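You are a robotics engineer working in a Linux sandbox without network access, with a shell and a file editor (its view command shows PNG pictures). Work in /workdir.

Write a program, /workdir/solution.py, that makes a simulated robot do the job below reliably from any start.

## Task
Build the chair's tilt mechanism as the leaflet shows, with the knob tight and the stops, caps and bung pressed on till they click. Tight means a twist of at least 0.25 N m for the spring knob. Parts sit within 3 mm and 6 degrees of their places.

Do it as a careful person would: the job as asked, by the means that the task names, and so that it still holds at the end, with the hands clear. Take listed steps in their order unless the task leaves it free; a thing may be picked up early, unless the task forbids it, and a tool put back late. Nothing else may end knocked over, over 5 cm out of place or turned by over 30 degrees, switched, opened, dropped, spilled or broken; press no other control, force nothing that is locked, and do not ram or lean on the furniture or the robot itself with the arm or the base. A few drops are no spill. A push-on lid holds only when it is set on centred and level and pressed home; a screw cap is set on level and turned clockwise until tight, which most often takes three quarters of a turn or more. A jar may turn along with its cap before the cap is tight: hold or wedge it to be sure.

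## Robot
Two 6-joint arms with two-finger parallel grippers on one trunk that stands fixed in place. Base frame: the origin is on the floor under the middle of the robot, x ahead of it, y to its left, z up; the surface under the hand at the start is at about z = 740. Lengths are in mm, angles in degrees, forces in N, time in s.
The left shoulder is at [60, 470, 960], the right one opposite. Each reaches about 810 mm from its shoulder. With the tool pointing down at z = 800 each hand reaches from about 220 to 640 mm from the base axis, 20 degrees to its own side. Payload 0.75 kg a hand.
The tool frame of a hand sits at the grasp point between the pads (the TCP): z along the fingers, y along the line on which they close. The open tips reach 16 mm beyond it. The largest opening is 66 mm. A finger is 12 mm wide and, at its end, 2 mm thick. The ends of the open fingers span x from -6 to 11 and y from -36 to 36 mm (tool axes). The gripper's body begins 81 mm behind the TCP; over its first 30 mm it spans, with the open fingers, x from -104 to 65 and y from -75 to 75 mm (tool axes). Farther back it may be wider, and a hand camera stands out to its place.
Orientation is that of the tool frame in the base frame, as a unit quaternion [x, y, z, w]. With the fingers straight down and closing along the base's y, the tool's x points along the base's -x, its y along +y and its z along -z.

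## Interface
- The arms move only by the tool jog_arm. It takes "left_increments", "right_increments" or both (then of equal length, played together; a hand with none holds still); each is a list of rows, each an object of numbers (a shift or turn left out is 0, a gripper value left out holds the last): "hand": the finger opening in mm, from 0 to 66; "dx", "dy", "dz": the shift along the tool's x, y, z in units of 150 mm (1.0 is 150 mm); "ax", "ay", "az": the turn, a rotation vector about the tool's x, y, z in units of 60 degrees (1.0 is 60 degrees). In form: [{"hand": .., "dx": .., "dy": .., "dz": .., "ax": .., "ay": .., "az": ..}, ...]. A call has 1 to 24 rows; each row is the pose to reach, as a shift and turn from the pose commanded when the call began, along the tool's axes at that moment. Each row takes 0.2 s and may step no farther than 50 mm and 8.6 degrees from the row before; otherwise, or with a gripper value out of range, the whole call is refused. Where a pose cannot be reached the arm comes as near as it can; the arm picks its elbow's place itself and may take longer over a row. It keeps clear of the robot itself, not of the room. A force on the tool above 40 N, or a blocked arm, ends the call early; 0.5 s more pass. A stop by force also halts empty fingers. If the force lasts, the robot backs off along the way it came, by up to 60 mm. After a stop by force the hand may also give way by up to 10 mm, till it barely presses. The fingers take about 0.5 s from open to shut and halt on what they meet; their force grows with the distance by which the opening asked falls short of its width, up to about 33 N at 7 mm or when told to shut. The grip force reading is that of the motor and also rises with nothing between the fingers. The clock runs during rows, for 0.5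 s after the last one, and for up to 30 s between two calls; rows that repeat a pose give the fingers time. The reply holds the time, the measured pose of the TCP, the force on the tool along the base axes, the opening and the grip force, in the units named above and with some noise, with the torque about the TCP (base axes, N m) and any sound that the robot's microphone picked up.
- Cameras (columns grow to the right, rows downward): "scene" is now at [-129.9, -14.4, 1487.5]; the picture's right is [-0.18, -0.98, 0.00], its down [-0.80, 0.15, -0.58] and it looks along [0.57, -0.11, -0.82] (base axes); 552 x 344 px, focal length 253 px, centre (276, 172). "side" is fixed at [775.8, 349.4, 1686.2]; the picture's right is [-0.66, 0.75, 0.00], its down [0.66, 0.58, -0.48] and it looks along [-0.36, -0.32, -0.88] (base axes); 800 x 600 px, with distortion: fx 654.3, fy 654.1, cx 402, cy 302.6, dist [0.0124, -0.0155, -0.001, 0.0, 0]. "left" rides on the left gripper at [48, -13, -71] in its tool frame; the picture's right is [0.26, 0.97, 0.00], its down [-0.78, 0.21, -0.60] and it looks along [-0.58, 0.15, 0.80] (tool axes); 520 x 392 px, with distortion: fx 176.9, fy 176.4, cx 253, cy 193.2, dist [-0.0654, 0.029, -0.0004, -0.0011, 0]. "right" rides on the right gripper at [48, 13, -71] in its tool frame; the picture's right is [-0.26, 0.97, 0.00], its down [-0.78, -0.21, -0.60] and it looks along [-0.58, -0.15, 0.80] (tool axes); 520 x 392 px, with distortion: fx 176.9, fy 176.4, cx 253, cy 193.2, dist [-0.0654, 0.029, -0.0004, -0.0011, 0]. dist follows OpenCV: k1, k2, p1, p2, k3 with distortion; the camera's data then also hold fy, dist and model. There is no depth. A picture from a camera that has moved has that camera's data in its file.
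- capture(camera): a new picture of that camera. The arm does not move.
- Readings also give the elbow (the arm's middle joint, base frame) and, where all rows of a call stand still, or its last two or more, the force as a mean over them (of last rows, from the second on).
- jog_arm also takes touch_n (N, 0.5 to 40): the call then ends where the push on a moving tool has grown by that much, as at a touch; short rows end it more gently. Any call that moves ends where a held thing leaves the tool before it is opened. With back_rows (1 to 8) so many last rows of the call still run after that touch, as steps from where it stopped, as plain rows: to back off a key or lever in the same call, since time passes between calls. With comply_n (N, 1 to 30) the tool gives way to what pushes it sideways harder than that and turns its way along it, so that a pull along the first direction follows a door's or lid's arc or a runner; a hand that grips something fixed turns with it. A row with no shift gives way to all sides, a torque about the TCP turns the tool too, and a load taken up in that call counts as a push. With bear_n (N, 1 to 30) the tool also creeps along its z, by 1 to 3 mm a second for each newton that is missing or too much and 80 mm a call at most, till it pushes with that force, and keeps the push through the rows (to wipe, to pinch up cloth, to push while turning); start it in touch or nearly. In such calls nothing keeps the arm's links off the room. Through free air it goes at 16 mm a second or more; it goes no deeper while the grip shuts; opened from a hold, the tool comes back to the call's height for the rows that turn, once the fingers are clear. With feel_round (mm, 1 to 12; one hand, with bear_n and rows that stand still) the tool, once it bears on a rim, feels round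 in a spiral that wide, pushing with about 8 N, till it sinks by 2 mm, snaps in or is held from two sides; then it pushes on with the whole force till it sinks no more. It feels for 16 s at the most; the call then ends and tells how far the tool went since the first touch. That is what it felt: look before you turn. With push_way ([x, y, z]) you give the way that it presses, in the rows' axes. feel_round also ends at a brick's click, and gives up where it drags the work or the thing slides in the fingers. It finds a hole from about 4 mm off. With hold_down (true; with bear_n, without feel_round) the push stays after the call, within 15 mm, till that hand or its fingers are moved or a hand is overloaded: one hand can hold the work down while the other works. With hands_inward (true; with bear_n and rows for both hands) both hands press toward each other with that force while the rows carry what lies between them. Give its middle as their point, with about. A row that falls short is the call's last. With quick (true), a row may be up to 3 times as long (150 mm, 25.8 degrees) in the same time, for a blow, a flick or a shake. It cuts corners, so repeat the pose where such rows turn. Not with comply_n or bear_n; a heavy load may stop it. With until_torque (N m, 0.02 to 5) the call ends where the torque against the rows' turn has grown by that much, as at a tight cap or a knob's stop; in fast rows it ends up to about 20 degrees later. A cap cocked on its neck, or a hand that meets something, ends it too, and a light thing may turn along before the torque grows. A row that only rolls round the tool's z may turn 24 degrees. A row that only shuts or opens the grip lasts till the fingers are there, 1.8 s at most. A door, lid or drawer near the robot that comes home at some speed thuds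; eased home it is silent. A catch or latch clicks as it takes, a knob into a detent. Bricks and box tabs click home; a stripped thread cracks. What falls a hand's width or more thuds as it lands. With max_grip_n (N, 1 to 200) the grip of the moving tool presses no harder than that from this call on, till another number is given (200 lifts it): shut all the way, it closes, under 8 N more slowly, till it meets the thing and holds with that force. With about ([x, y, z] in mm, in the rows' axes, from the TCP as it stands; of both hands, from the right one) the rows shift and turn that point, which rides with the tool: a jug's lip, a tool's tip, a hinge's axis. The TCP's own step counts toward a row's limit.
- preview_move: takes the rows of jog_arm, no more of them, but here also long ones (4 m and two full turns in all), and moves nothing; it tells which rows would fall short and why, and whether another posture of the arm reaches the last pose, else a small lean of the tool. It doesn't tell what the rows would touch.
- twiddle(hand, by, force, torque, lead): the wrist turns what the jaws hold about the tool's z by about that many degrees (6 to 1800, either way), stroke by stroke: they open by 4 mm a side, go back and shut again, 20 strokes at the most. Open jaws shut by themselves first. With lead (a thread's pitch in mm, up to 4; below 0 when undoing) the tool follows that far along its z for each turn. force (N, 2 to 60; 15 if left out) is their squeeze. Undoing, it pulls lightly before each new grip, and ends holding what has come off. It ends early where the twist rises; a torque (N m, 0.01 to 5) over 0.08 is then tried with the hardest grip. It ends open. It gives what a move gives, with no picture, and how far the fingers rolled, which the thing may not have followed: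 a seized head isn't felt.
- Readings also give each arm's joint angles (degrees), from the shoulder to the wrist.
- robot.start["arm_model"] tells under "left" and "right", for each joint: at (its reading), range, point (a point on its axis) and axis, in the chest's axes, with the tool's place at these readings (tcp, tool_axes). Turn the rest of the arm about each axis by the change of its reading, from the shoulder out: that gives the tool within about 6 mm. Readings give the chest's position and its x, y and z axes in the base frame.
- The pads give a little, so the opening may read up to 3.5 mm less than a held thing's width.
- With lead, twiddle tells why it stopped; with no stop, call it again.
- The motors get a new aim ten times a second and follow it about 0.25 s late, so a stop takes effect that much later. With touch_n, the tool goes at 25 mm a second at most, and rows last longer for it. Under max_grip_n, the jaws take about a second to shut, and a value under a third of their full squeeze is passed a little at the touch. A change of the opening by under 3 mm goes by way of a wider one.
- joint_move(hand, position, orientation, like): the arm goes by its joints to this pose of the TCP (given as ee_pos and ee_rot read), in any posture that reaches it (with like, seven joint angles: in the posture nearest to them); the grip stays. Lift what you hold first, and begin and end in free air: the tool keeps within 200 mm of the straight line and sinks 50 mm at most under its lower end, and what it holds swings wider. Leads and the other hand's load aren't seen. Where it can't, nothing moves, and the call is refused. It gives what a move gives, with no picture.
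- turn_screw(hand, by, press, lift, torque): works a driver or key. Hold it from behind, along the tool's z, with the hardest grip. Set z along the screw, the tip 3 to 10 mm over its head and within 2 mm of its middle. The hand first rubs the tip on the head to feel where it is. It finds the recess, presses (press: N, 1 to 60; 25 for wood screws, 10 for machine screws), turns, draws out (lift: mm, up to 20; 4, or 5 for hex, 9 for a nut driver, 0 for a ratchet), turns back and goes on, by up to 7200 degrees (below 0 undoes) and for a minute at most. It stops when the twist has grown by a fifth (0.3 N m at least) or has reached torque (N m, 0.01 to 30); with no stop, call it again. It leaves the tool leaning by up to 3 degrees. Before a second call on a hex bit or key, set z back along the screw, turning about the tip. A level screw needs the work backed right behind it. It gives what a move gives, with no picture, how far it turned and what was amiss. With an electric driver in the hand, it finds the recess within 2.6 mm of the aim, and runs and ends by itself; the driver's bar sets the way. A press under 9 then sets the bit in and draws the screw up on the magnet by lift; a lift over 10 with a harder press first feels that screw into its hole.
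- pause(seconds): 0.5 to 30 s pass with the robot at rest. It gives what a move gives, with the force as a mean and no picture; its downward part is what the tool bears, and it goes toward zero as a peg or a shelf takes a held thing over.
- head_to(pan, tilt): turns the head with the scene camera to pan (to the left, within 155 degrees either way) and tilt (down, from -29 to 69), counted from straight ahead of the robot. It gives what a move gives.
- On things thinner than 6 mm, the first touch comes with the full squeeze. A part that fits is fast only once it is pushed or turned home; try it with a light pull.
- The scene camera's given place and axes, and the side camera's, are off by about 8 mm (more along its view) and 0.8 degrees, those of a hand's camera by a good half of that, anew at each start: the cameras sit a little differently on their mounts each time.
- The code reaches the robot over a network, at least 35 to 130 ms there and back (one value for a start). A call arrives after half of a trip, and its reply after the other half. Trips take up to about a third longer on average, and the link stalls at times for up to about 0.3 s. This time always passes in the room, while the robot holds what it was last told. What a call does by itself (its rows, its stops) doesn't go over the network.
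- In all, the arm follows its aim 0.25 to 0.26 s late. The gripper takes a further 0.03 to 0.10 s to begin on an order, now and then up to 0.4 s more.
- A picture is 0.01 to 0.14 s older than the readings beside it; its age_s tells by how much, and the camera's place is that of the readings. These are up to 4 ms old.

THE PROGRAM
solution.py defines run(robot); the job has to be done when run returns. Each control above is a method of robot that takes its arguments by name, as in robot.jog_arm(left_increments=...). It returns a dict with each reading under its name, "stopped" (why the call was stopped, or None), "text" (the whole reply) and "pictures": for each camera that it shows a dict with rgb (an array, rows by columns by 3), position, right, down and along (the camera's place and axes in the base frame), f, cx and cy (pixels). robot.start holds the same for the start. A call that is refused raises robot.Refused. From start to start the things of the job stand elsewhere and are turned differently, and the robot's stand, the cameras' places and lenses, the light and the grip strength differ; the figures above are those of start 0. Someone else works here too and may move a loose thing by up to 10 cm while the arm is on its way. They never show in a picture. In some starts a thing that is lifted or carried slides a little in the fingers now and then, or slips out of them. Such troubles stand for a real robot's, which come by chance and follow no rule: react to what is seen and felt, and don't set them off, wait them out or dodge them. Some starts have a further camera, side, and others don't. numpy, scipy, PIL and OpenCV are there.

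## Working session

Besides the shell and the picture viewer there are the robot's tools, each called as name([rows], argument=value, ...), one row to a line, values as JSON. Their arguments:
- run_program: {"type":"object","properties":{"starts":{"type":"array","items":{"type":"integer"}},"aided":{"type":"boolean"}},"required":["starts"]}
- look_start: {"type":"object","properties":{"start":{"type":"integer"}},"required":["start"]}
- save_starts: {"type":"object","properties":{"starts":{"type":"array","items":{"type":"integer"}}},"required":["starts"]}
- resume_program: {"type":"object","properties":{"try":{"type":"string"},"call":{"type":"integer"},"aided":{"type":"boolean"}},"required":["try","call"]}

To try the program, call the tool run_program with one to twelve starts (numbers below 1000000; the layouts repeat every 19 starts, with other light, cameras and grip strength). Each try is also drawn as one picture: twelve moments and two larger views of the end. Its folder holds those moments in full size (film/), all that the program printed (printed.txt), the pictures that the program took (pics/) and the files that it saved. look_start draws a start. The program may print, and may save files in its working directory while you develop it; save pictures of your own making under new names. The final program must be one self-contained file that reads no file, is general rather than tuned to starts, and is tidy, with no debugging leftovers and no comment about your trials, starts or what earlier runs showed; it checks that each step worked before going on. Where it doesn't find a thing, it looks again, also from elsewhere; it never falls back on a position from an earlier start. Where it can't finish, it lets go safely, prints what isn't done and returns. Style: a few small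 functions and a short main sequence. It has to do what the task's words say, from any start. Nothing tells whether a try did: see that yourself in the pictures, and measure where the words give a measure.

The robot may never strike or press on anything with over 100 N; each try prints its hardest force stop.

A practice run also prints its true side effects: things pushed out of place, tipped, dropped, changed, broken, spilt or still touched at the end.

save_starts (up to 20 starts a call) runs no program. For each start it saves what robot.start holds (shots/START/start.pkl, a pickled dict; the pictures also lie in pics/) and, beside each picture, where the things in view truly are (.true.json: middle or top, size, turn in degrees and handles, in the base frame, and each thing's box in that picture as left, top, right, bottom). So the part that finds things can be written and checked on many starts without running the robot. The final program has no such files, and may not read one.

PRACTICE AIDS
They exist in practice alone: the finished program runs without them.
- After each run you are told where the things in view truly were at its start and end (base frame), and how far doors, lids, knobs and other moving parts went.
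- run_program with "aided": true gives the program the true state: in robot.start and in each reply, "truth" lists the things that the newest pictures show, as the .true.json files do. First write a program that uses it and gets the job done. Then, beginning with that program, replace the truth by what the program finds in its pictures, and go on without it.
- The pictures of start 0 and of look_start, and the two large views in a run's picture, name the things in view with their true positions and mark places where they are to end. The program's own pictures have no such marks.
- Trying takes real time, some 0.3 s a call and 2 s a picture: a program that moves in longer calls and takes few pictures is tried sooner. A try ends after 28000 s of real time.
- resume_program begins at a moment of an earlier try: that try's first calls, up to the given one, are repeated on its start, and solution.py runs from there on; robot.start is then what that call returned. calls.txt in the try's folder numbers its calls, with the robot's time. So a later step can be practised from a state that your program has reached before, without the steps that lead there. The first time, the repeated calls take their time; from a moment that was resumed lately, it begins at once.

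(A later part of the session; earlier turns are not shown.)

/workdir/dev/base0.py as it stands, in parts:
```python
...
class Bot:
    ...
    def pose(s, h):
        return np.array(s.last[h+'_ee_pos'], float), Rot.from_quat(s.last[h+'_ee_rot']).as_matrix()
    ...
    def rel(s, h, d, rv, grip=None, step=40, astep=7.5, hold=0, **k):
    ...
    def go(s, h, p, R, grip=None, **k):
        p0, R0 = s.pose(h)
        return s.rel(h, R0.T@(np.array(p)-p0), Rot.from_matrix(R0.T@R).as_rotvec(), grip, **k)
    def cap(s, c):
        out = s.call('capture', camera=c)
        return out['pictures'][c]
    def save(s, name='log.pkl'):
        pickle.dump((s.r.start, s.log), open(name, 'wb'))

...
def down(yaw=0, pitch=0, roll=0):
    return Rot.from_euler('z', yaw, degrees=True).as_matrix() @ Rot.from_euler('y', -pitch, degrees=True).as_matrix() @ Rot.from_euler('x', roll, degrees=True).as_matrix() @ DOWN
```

View /workdir/tmp/a.png

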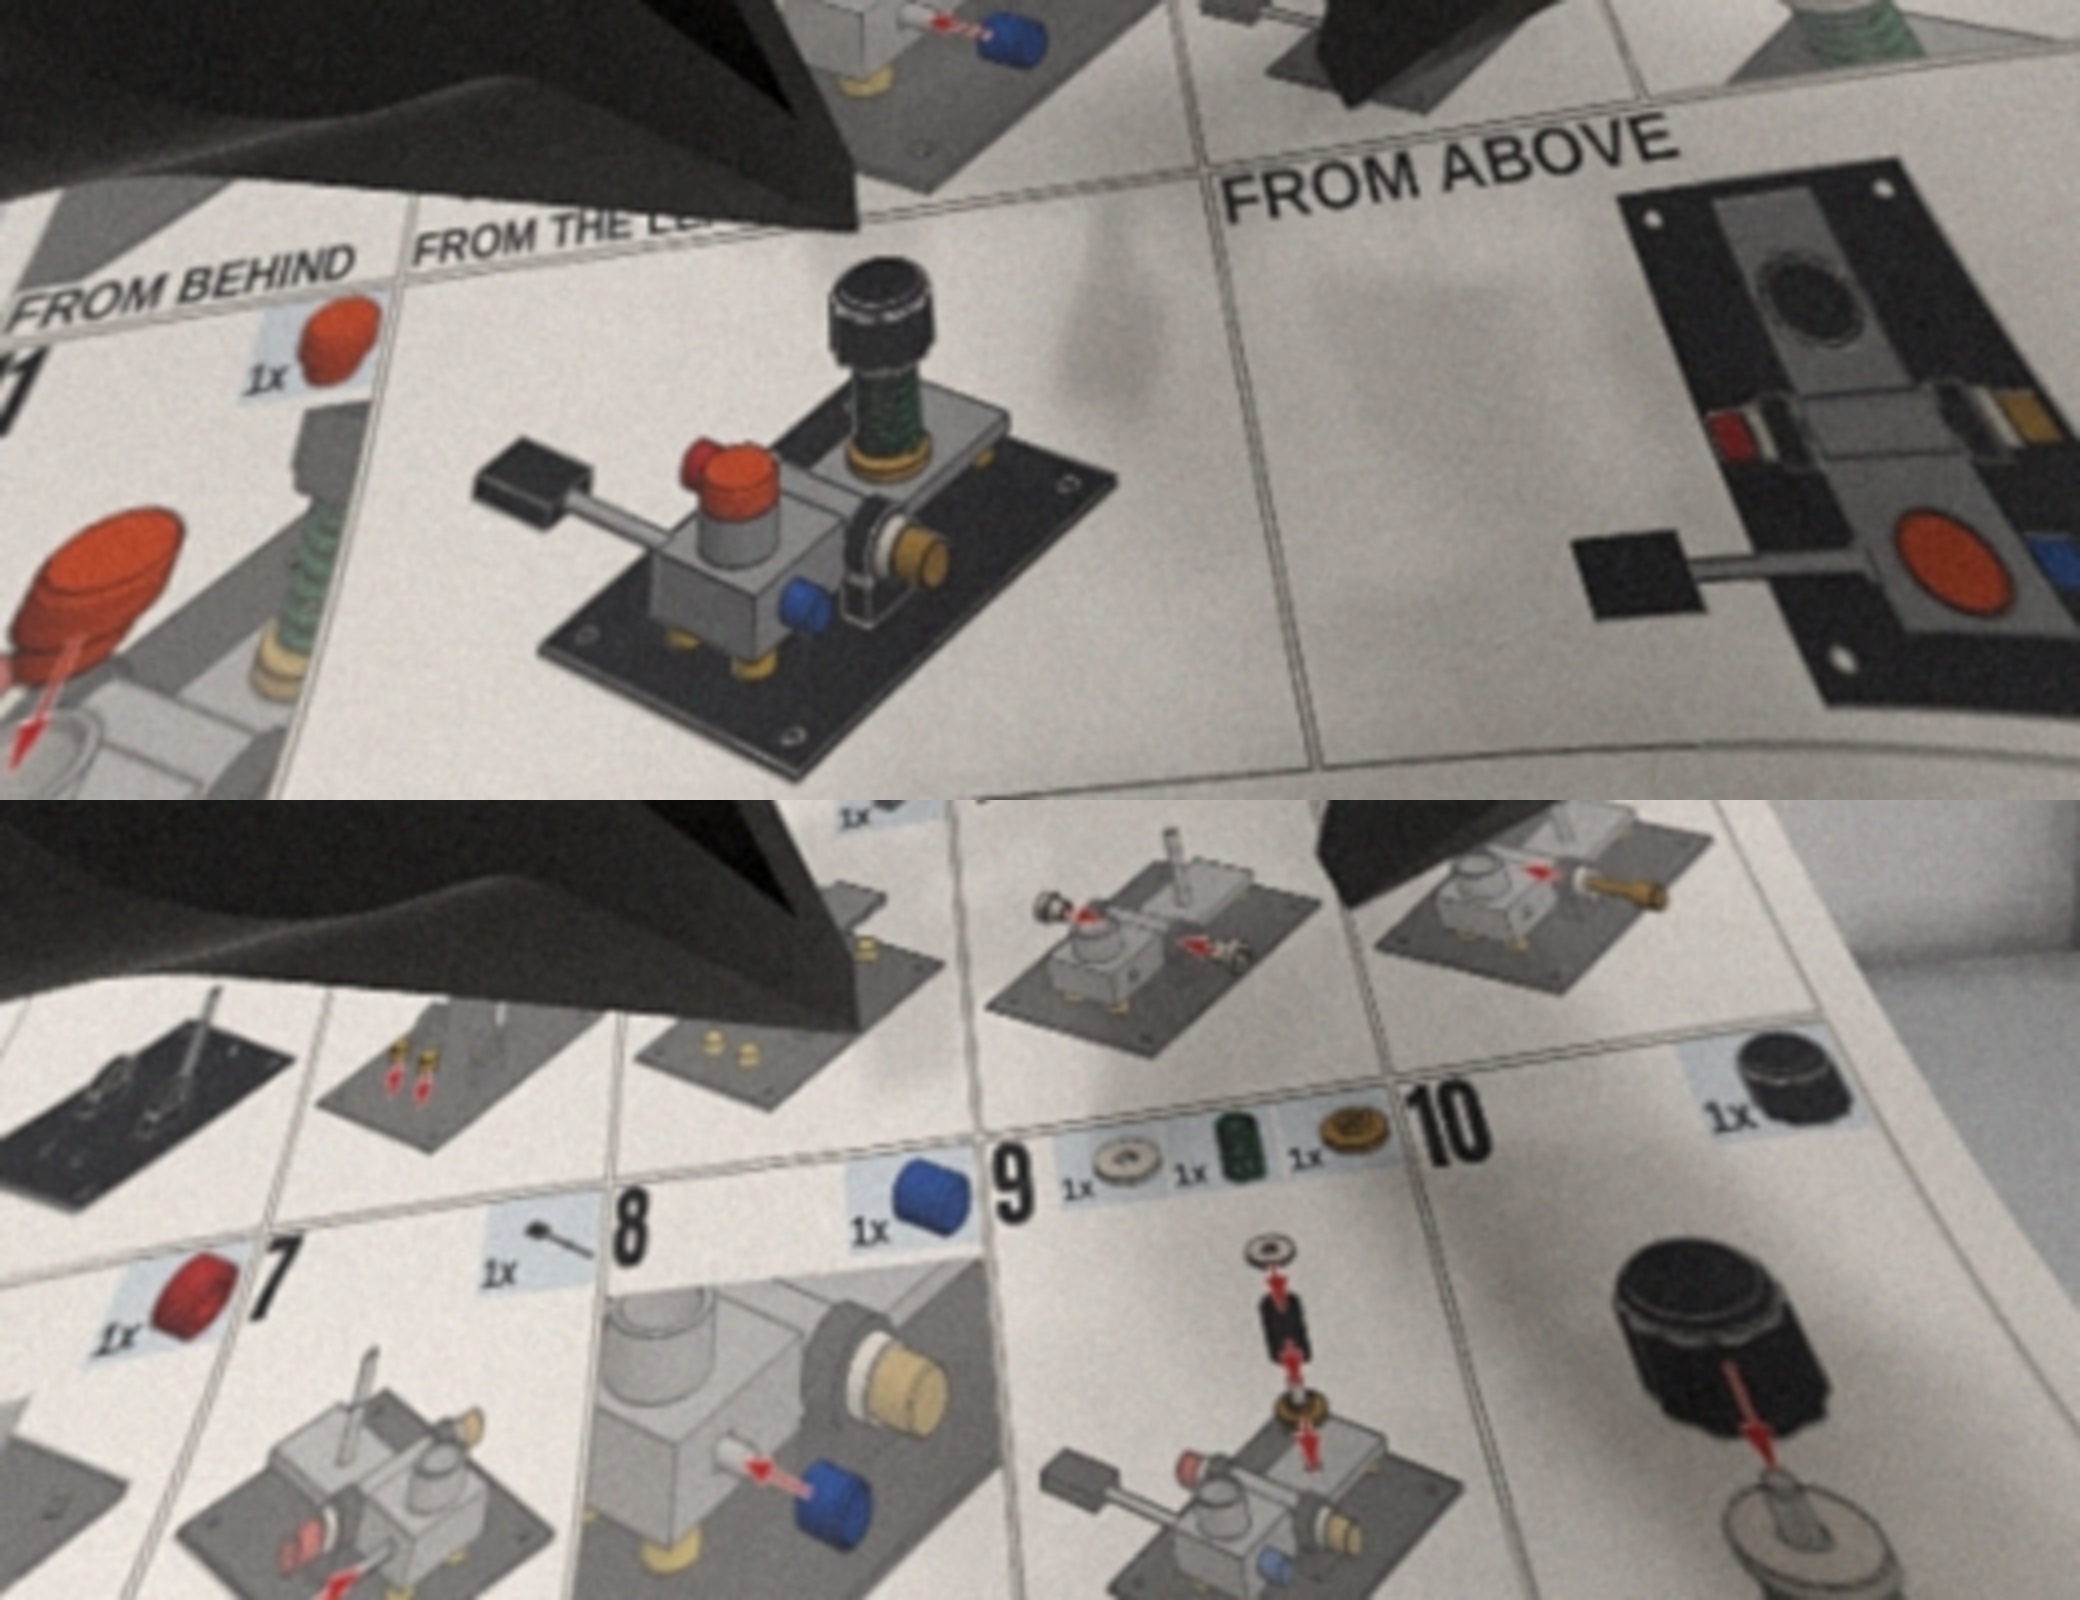

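```bash
cd /workdir; cat >> dev/base0.py <<'E'

SH = {'left': np.array([60., 470, 960]), 'right': np.array([60., -470, 960])}
def outward(h, p, lean, roll=0):
    """tool leaning outward by lean, rolled about its own z"""
    d = np.array(p) - SH[h]; az = np.degrees(np.arctan2(d[1], d[0]))
    return down(az, lean) @ Rot.from_euler('z', roll, degrees=True).as_matrix()
def reach(h, p, R):
    return np.linalg.norm(np.array(p) - 200*R[:, 2] - SH[h])
def goto(b, h, p, R, grip=None, **k):
    for _ in range(3):
        p0, R0 = b.pose(h)
        rv = Rot.from_matrix(R0.T@R).as_rotvec()
        if np.degrees(np.linalg.norm(rv)) < 170: break
        b.rel(h, [0, 0, 0], rv/2)
    o = b.go(h, p, R, grip, **k)
    if 'out of reach' in o['text'] or o['stopped']: print('!!', p, o['stopped'], [l for l in o['text'].split('\n') if 'reach' in l])
    return o
def thing(b, name, near=None):
    L = [t for t in b.r.start['truth'] if t['name'] == name]
    if near is not None: L.sort(key=lambda t: np.linalg.norm(np.array(t['centre'][:2])-near[:2]))
    return L[0]
E
cat dev/base0.py > solution.py; cat >> solution.py <<'E'

def run(robot):
    b = Bot(robot)
    c = np.array(thing(b, 'cheek plate')['centre'])
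    home = {'left': [330, 330, 1000], 'right': [330, -330, 1000]}
    for h in home: goto(b, h, home[h], outward(h, home[h], 0))
    for h in ('right', 'left'):
        sg = 1 if h == 'left' else -1
        for off, z, lean, roll in [((30, -30*sg), 920, 25, 0), ((40, -40*sg), 860, 25, 0), ((-60, 10*sg), 860, 25, 0), ((60, 60*sg), 860, 25, 0), ((-30, 70*sg), 860, 45, 0),
                                   ((-30, 70*sg), 800, 45, 0), ((50, 90*sg), 790, 40, 45*sg), ((0, 0), 860, 15, 60*sg), ((0, 0), 860, 15, 120*sg),((0, 0), 860, 15, 0), ((0, 0), 860, 15, -60*sg), ((0, 0), 860, 15, -120*sg),((0, 0), 900, 15, 0)]:
            p = np.array([c[0]+off[0], c[1]+off[1], z])
            if z < 850 or b.pose(h)[0][2] < 850:
                q = b.pose(h)[0]; q[2] = 870; goto(b, h, q, b.pose(h)[1])
                goto(b, h, [p[0], p[1], 870], outward(h, p, lean, roll))
            goto(b, h, p, outward(h, p, lean, roll), hold=1)
            b.cap(h)
        goto(b, h, home[h], outward(h, home[h], 0))
    b.cap('scene')
    for h, names in (('left', ['socket rocker', 'pivot bush', 'pin cap', 'paddle lever', 'tilt stop']), ('right', ['pivot bush', 'lever cap', 'pivot pin', 'spring seat', 'thrust washer', 'spring knob', 'socket bung', 'tension spring'])):
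        for n in names:
            t = thing(b, n, SH[h]); c = np.array(t['centre'])
            for lean, roll in ((15, 0), (10, 90), (10, -90)):
                p = c.copy(); p[2] = t['foot_top_z'][1] + 45
                R = outward(h, p, lean, roll); p -= R[:, 0]*10
                if roll == 0:
                    goto(b, h, [p[0], p[1], 880], R)
                goto(b, h, p, R, hold=1)
                b.cap(h)
            goto(b, h, [p[0], p[1], 880], outward(h, p, 15, 0))
        goto(b, h, home[h], outward(h, home[h], 0))
    b.save()
E
```

```text
(no output)
```

run_program(starts=[15], aided=true)

```text
start 15: the program ran to its end; ended at 280 s after 188 calls; force stops 0; side effects: none; picture: runs/003_start15/film.png
truly, at the start (base frame, mm): cheek plate middle [410.0, -15.0, 786.0], turned -90.0 degrees; socket rocker middle [549.0, 329.0, 785.0], turned -1.0 degrees; pivot bush middle [379.0, 311.0, 776.0], turned 89.0 degrees; pivot bush middle [345.0, -263.0, 776.0], turned 90.0 degrees; pivot pin middle [270.0, -333.0, 776.0], turned -25.0 degrees; paddle lever middle [304.0, 334.0, 776.0], turned -53.0 degrees; spring seat middle [420.0, -260.0, 766.0], turned -90.0 degrees; tension spring middle [585.0, -368.0, 762.0], turned 125.0 degrees; thrust washer middle [420.0, -402.0, 764.0], turned -90.0 degrees; tilt stop middle [341.0, 334.0, 758.0], turned -4.0 degrees; tilt stop middle [429.0, 98.0, 746.0], turned 40.0 degrees; tilt stop middle [361.0, 174.0, 746.0], turned -120.0 degrees; pin cap middle [381.0, 394.0, 776.0], turned 7.0 degrees; lever cap middle [345.0, -349.0, 776.0], turned 63.0 degrees; spring knob middle [312.0, -188.0, 756.0], turned -89.0 degrees; socket bung middle [497.0, -452.0, 752.0], turned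 45.0 degrees
truly, at the end (base frame, mm): cheek plate middle [408.0, -16.0, 786.0], turned -90.0 degrees; socket rocker middle [549.0, 329.0, 785.0], turned -1.0 degrees; pivot bush middle [379.0, 311.0, 776.0], turned 89.0 degrees; pivot bush middle [345.0, -263.0, 776.0], turned 90.0 degrees; pivot pin middle [270.0, -333.0, 776.0], turned -25.0 degrees; paddle lever middle [304.0, 334.0, 776.0], turned -53.0 degrees; spring seat middle [420.0, -260.0, 766.0], turned -90.0 degrees; tension spring middle [585.0, -368.0, 762.0], turned 125.0 degrees; thrust washer middle [420.0, -402.0, 764.0], turned -90.0 degrees; tilt stop middle [341.0, 334.0, 758.0], turned -4.0 degrees; tilt stop middle [429.0, 98.0, 746.0], turned 40.0 degrees; tilt stop middle [361.0, 174.0, 746.0], turned -120.0 degrees; pin cap middle [381.0, 394.0, 776.0], turned 7.0 degrees; lever cap middle [345.0, -349.0, 776.0], turned 63.0 degrees; spring knob middle [238.0, -125.0, 756.0], turned -95.0 degrees; socket bung middle [497.0, -452.0, 752.0], turned 45.0 degrees
```

```bash
cd /workdir; cat runs/003_start15/printed.txt; cat > dev/sheet.py <<'E'
import sys, pickle, numpy as np, cv2
def pics(run):
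    st,log=pickle.load(open(f'/workdir/runs/{run}/log.pkl','rb'))
    return [list(o['pictures'].values())[0] for n,k,o in log if n=='capture']
def sheet(ims, cols=4, name='/workdir/tmp/a.png', labels=None):
    H=max(i.shape[0] for i in ims);W=max(i.shape[1] for i in ims)
    rows=(len(ims)+cols-1)//cols
    S=np.zeros((rows*H,cols*W,3),np.uint8)
    for j,i in enumerate(ims):
        i=np.ascontiguousarray(i).copy()
        if labels is not None: cv2.putText(i,str(labels[j]),(4,18),0,0.6,(0,255,255),2)
        S[j//cols*H:j//cols*H+i.shape[0],j%cols*W:j%cols*W+i.shape[1]]=i
    cv2.imwrite(name,S[...,::-1])
def gam(im,g=0.6): return (255*(im/255.)**g).astype(np.uint8)
E
cd dev; python3 -c "
from sheet import *
P=pics('003_start15'); print(len(P))
idx=[1,2,3,4,5,6,7,8,10,11,14,15,17,18,19,20]
sheet([gam(P[i]['rgb']) for i in idx],4,labels=idx)
"
```

```text
66
```

View /workdir/tmp/a.png

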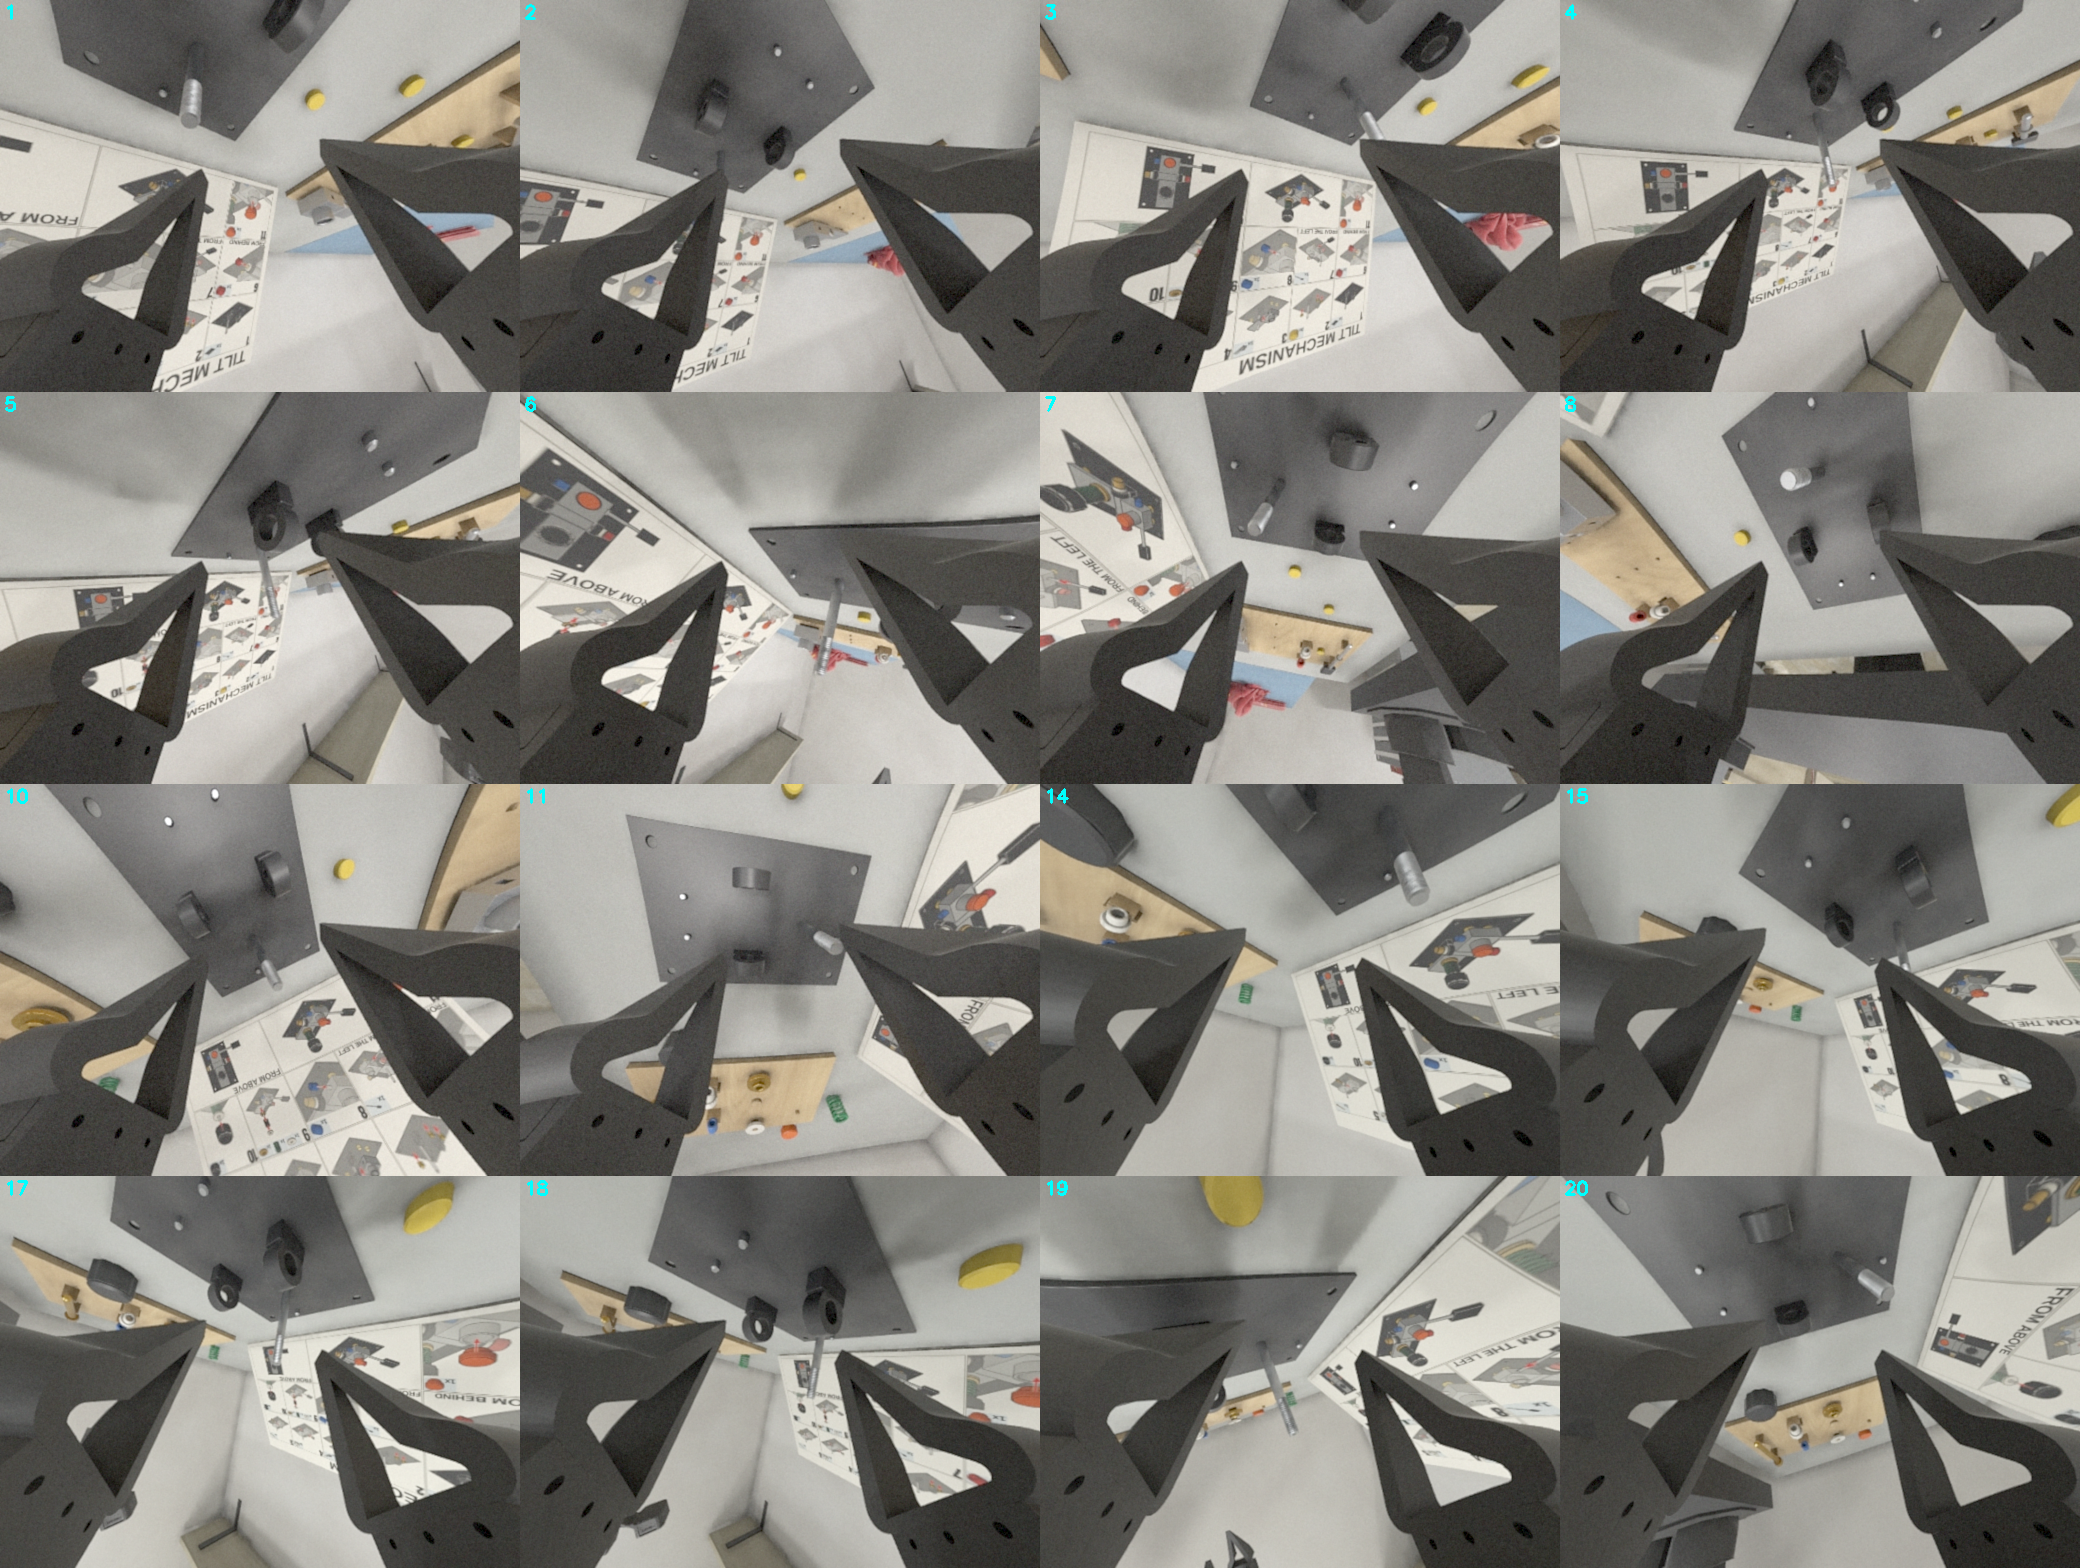

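```bash
cd /workdir/dev; python3 -c "
from sheet import *
P=pics('003_start15')
idx=list(range(27,42))
sheet([cv2.resize(gam(P[i]['rgb'],.8)[:230,90:430],None,fx=2,fy=2,interpolation=cv2.INTER_CUBIC) for i in idx[:12]],3,labels=idx)
idx=list(range(42,66))
sheet([cv2.resize(gam(P[i]['rgb'],.8)[:200,130:390],None,fx=2,fy=2,interpolation=cv2.INTER_CUBIC) for i in idx[:12]],3,'/workdir/tmp/b.png',labels=idx)
"
```

```text
(no output)
```

View /workdir/tmp/a.png

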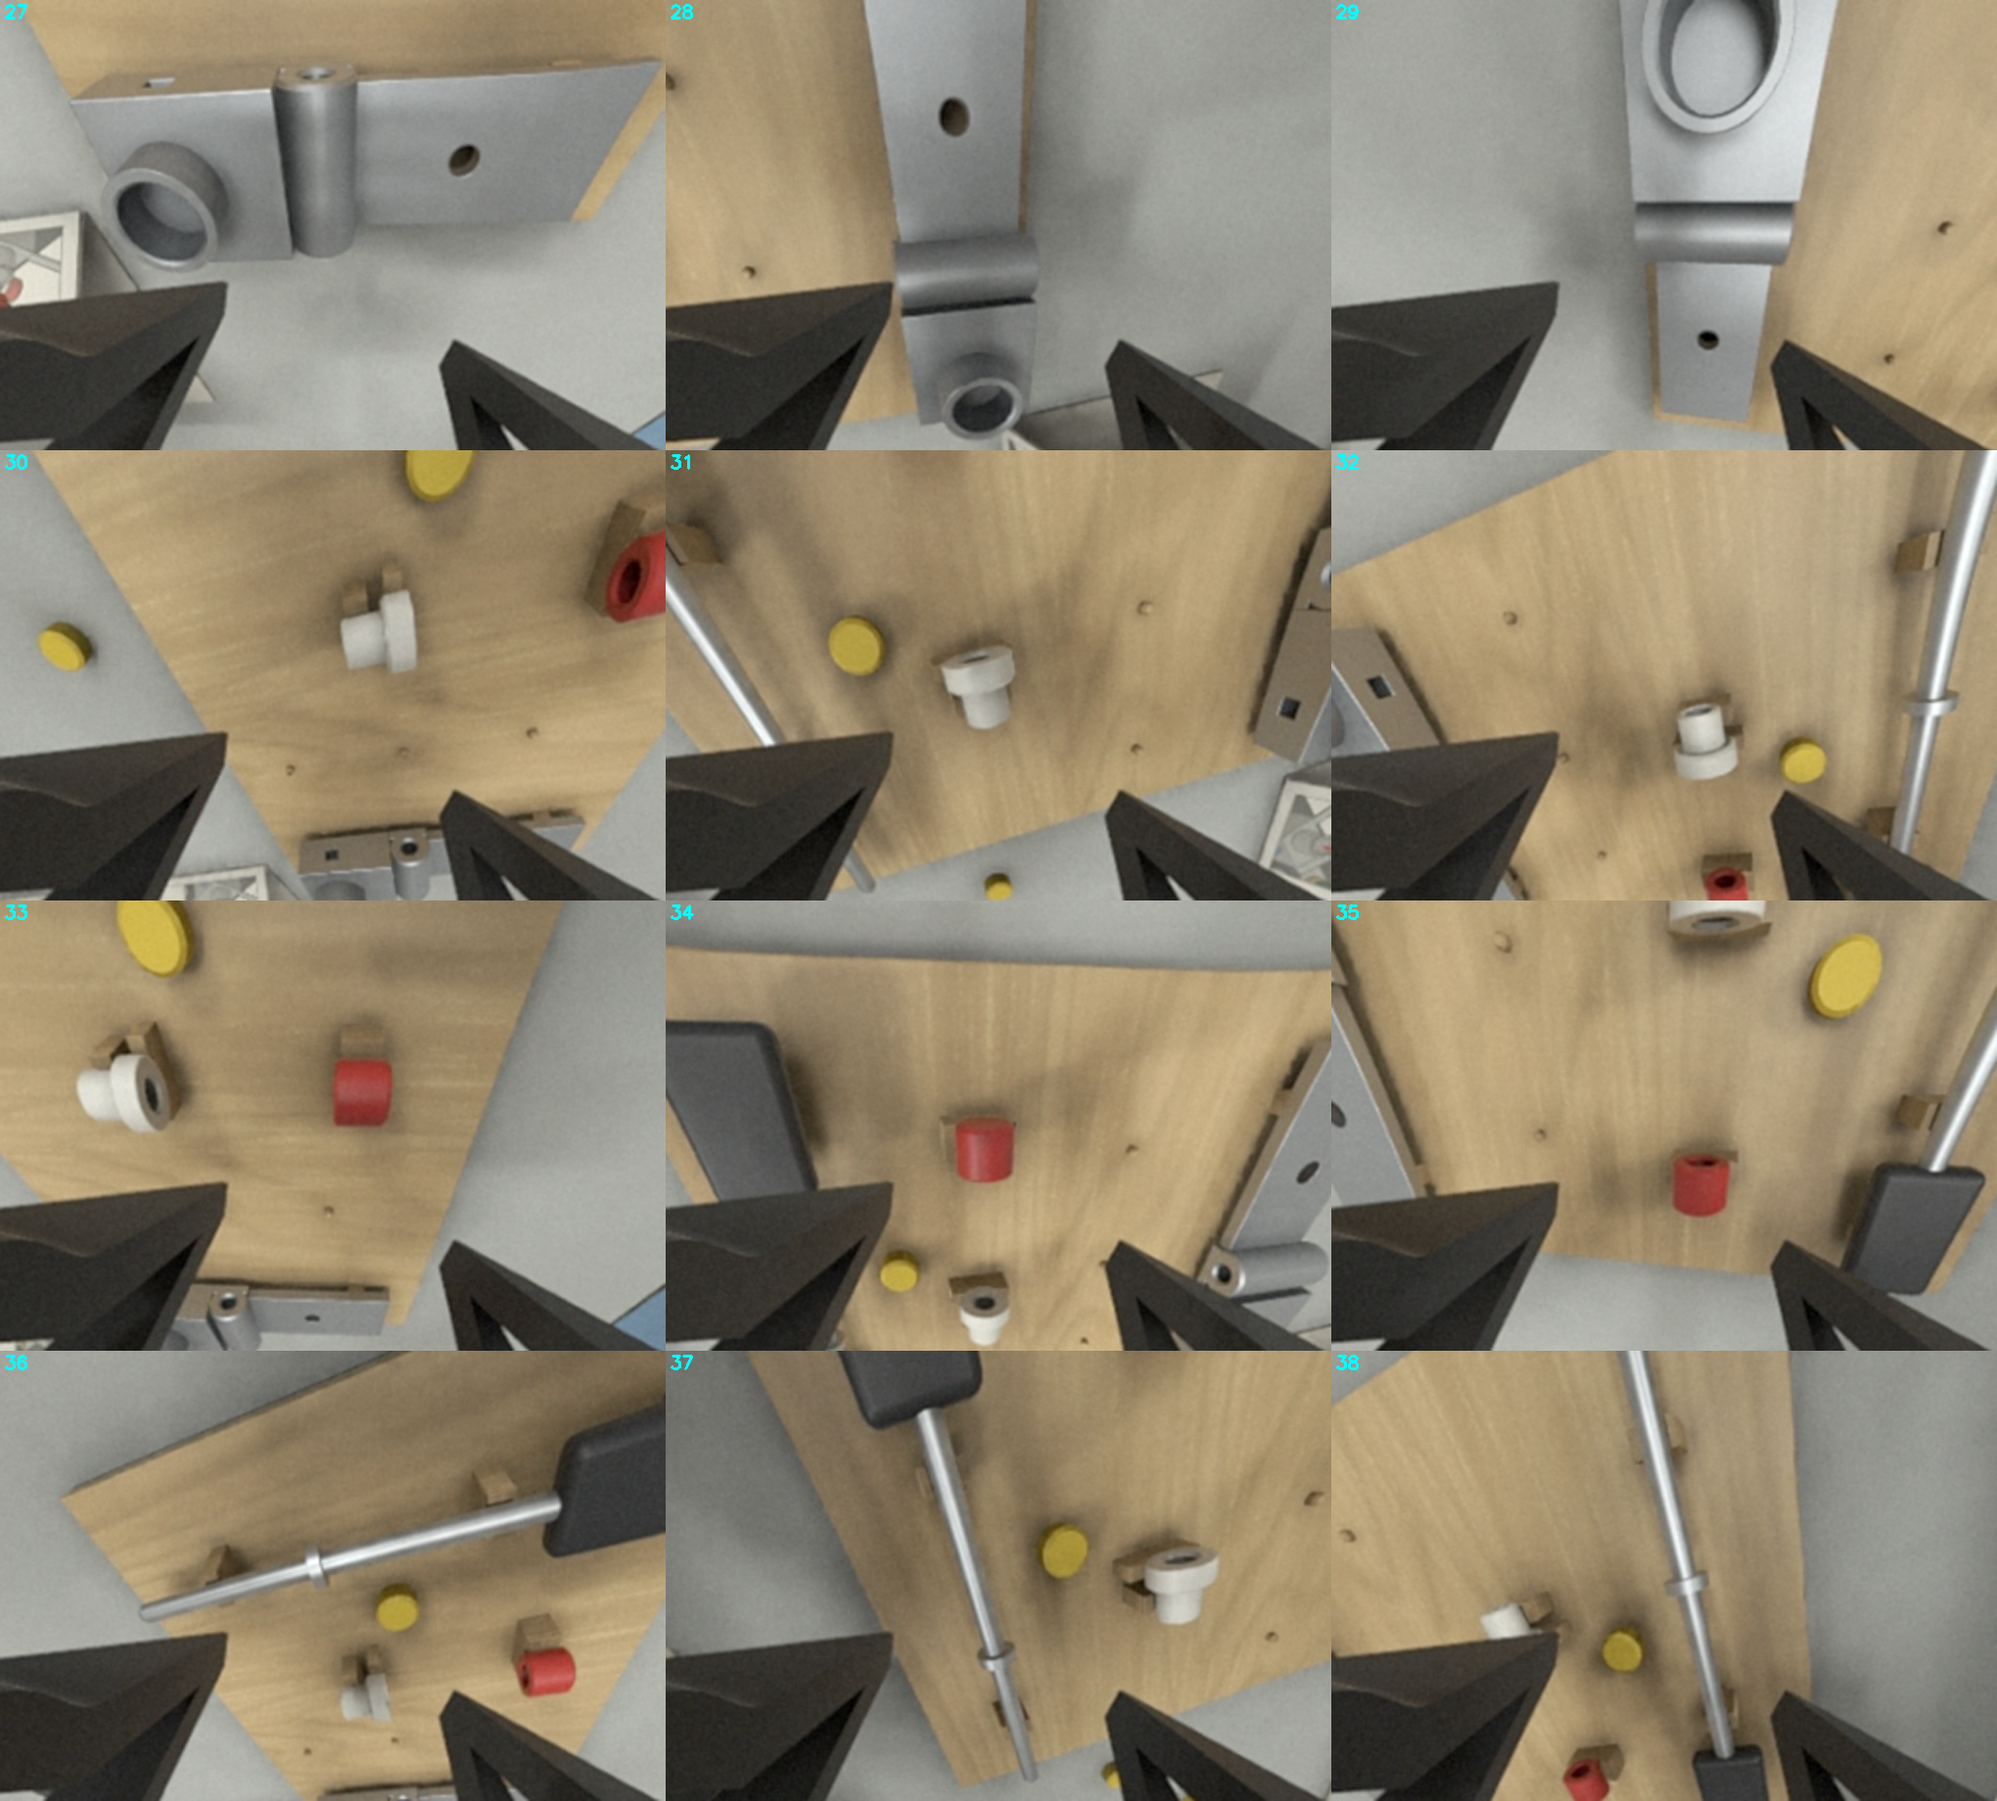

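View /workdir/tmp/b.png

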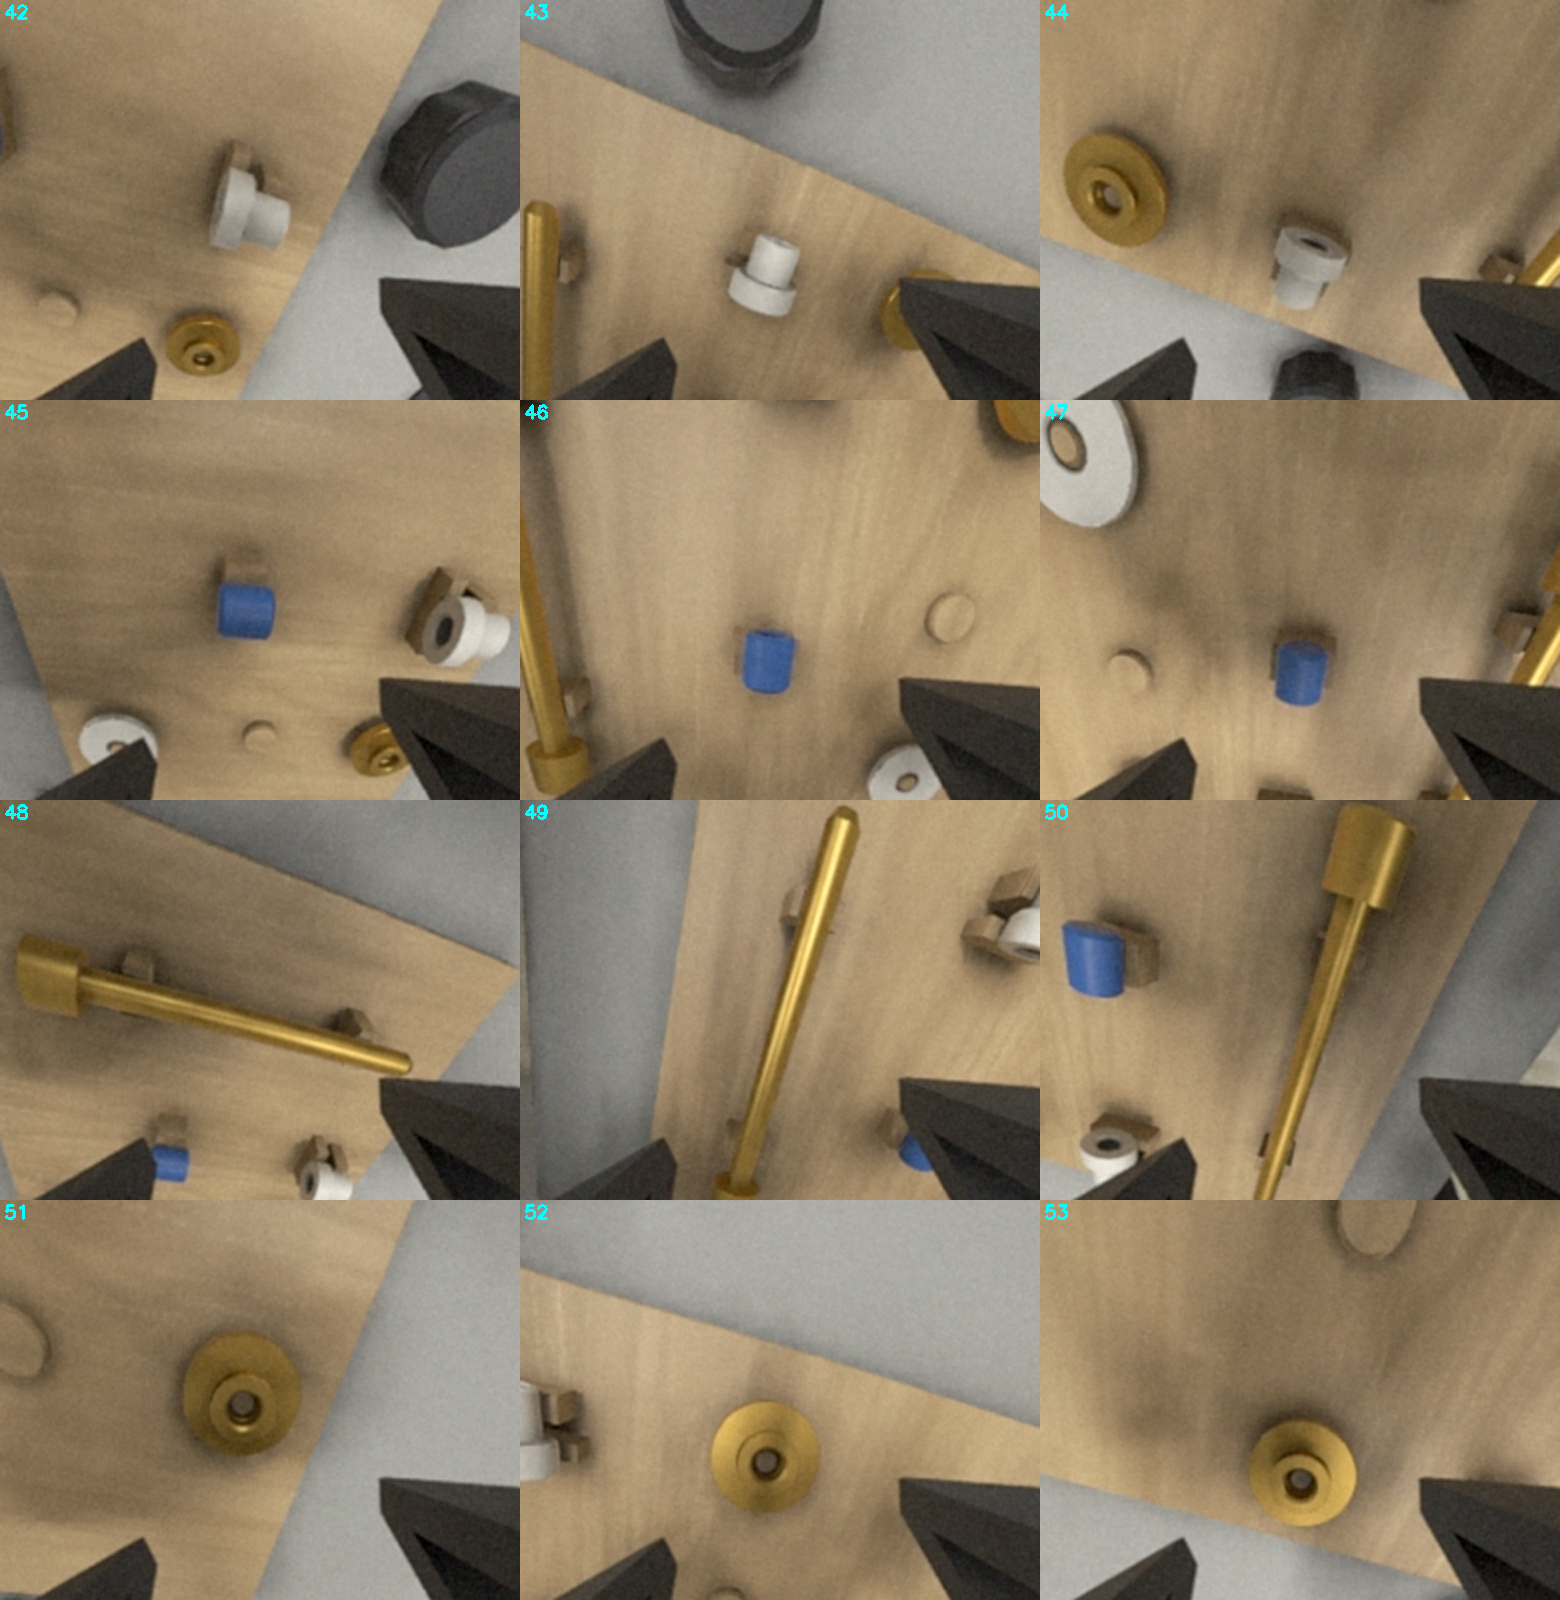

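```bash
cd /workdir/dev; python3 -c "
from sheet import *
P=pics('003_start15')
idx=list(range(54,66))
sheet([cv2.resize(gam(P[i]['rgb'],.8)[:200,130:390],None,fx=1.5,fy=1.5,interpolation=cv2.INTER_CUBIC) for i in idx[:12]],4,'/workdir/tmp/b.png',labels=idx)
"
```

```text
(no output)
```

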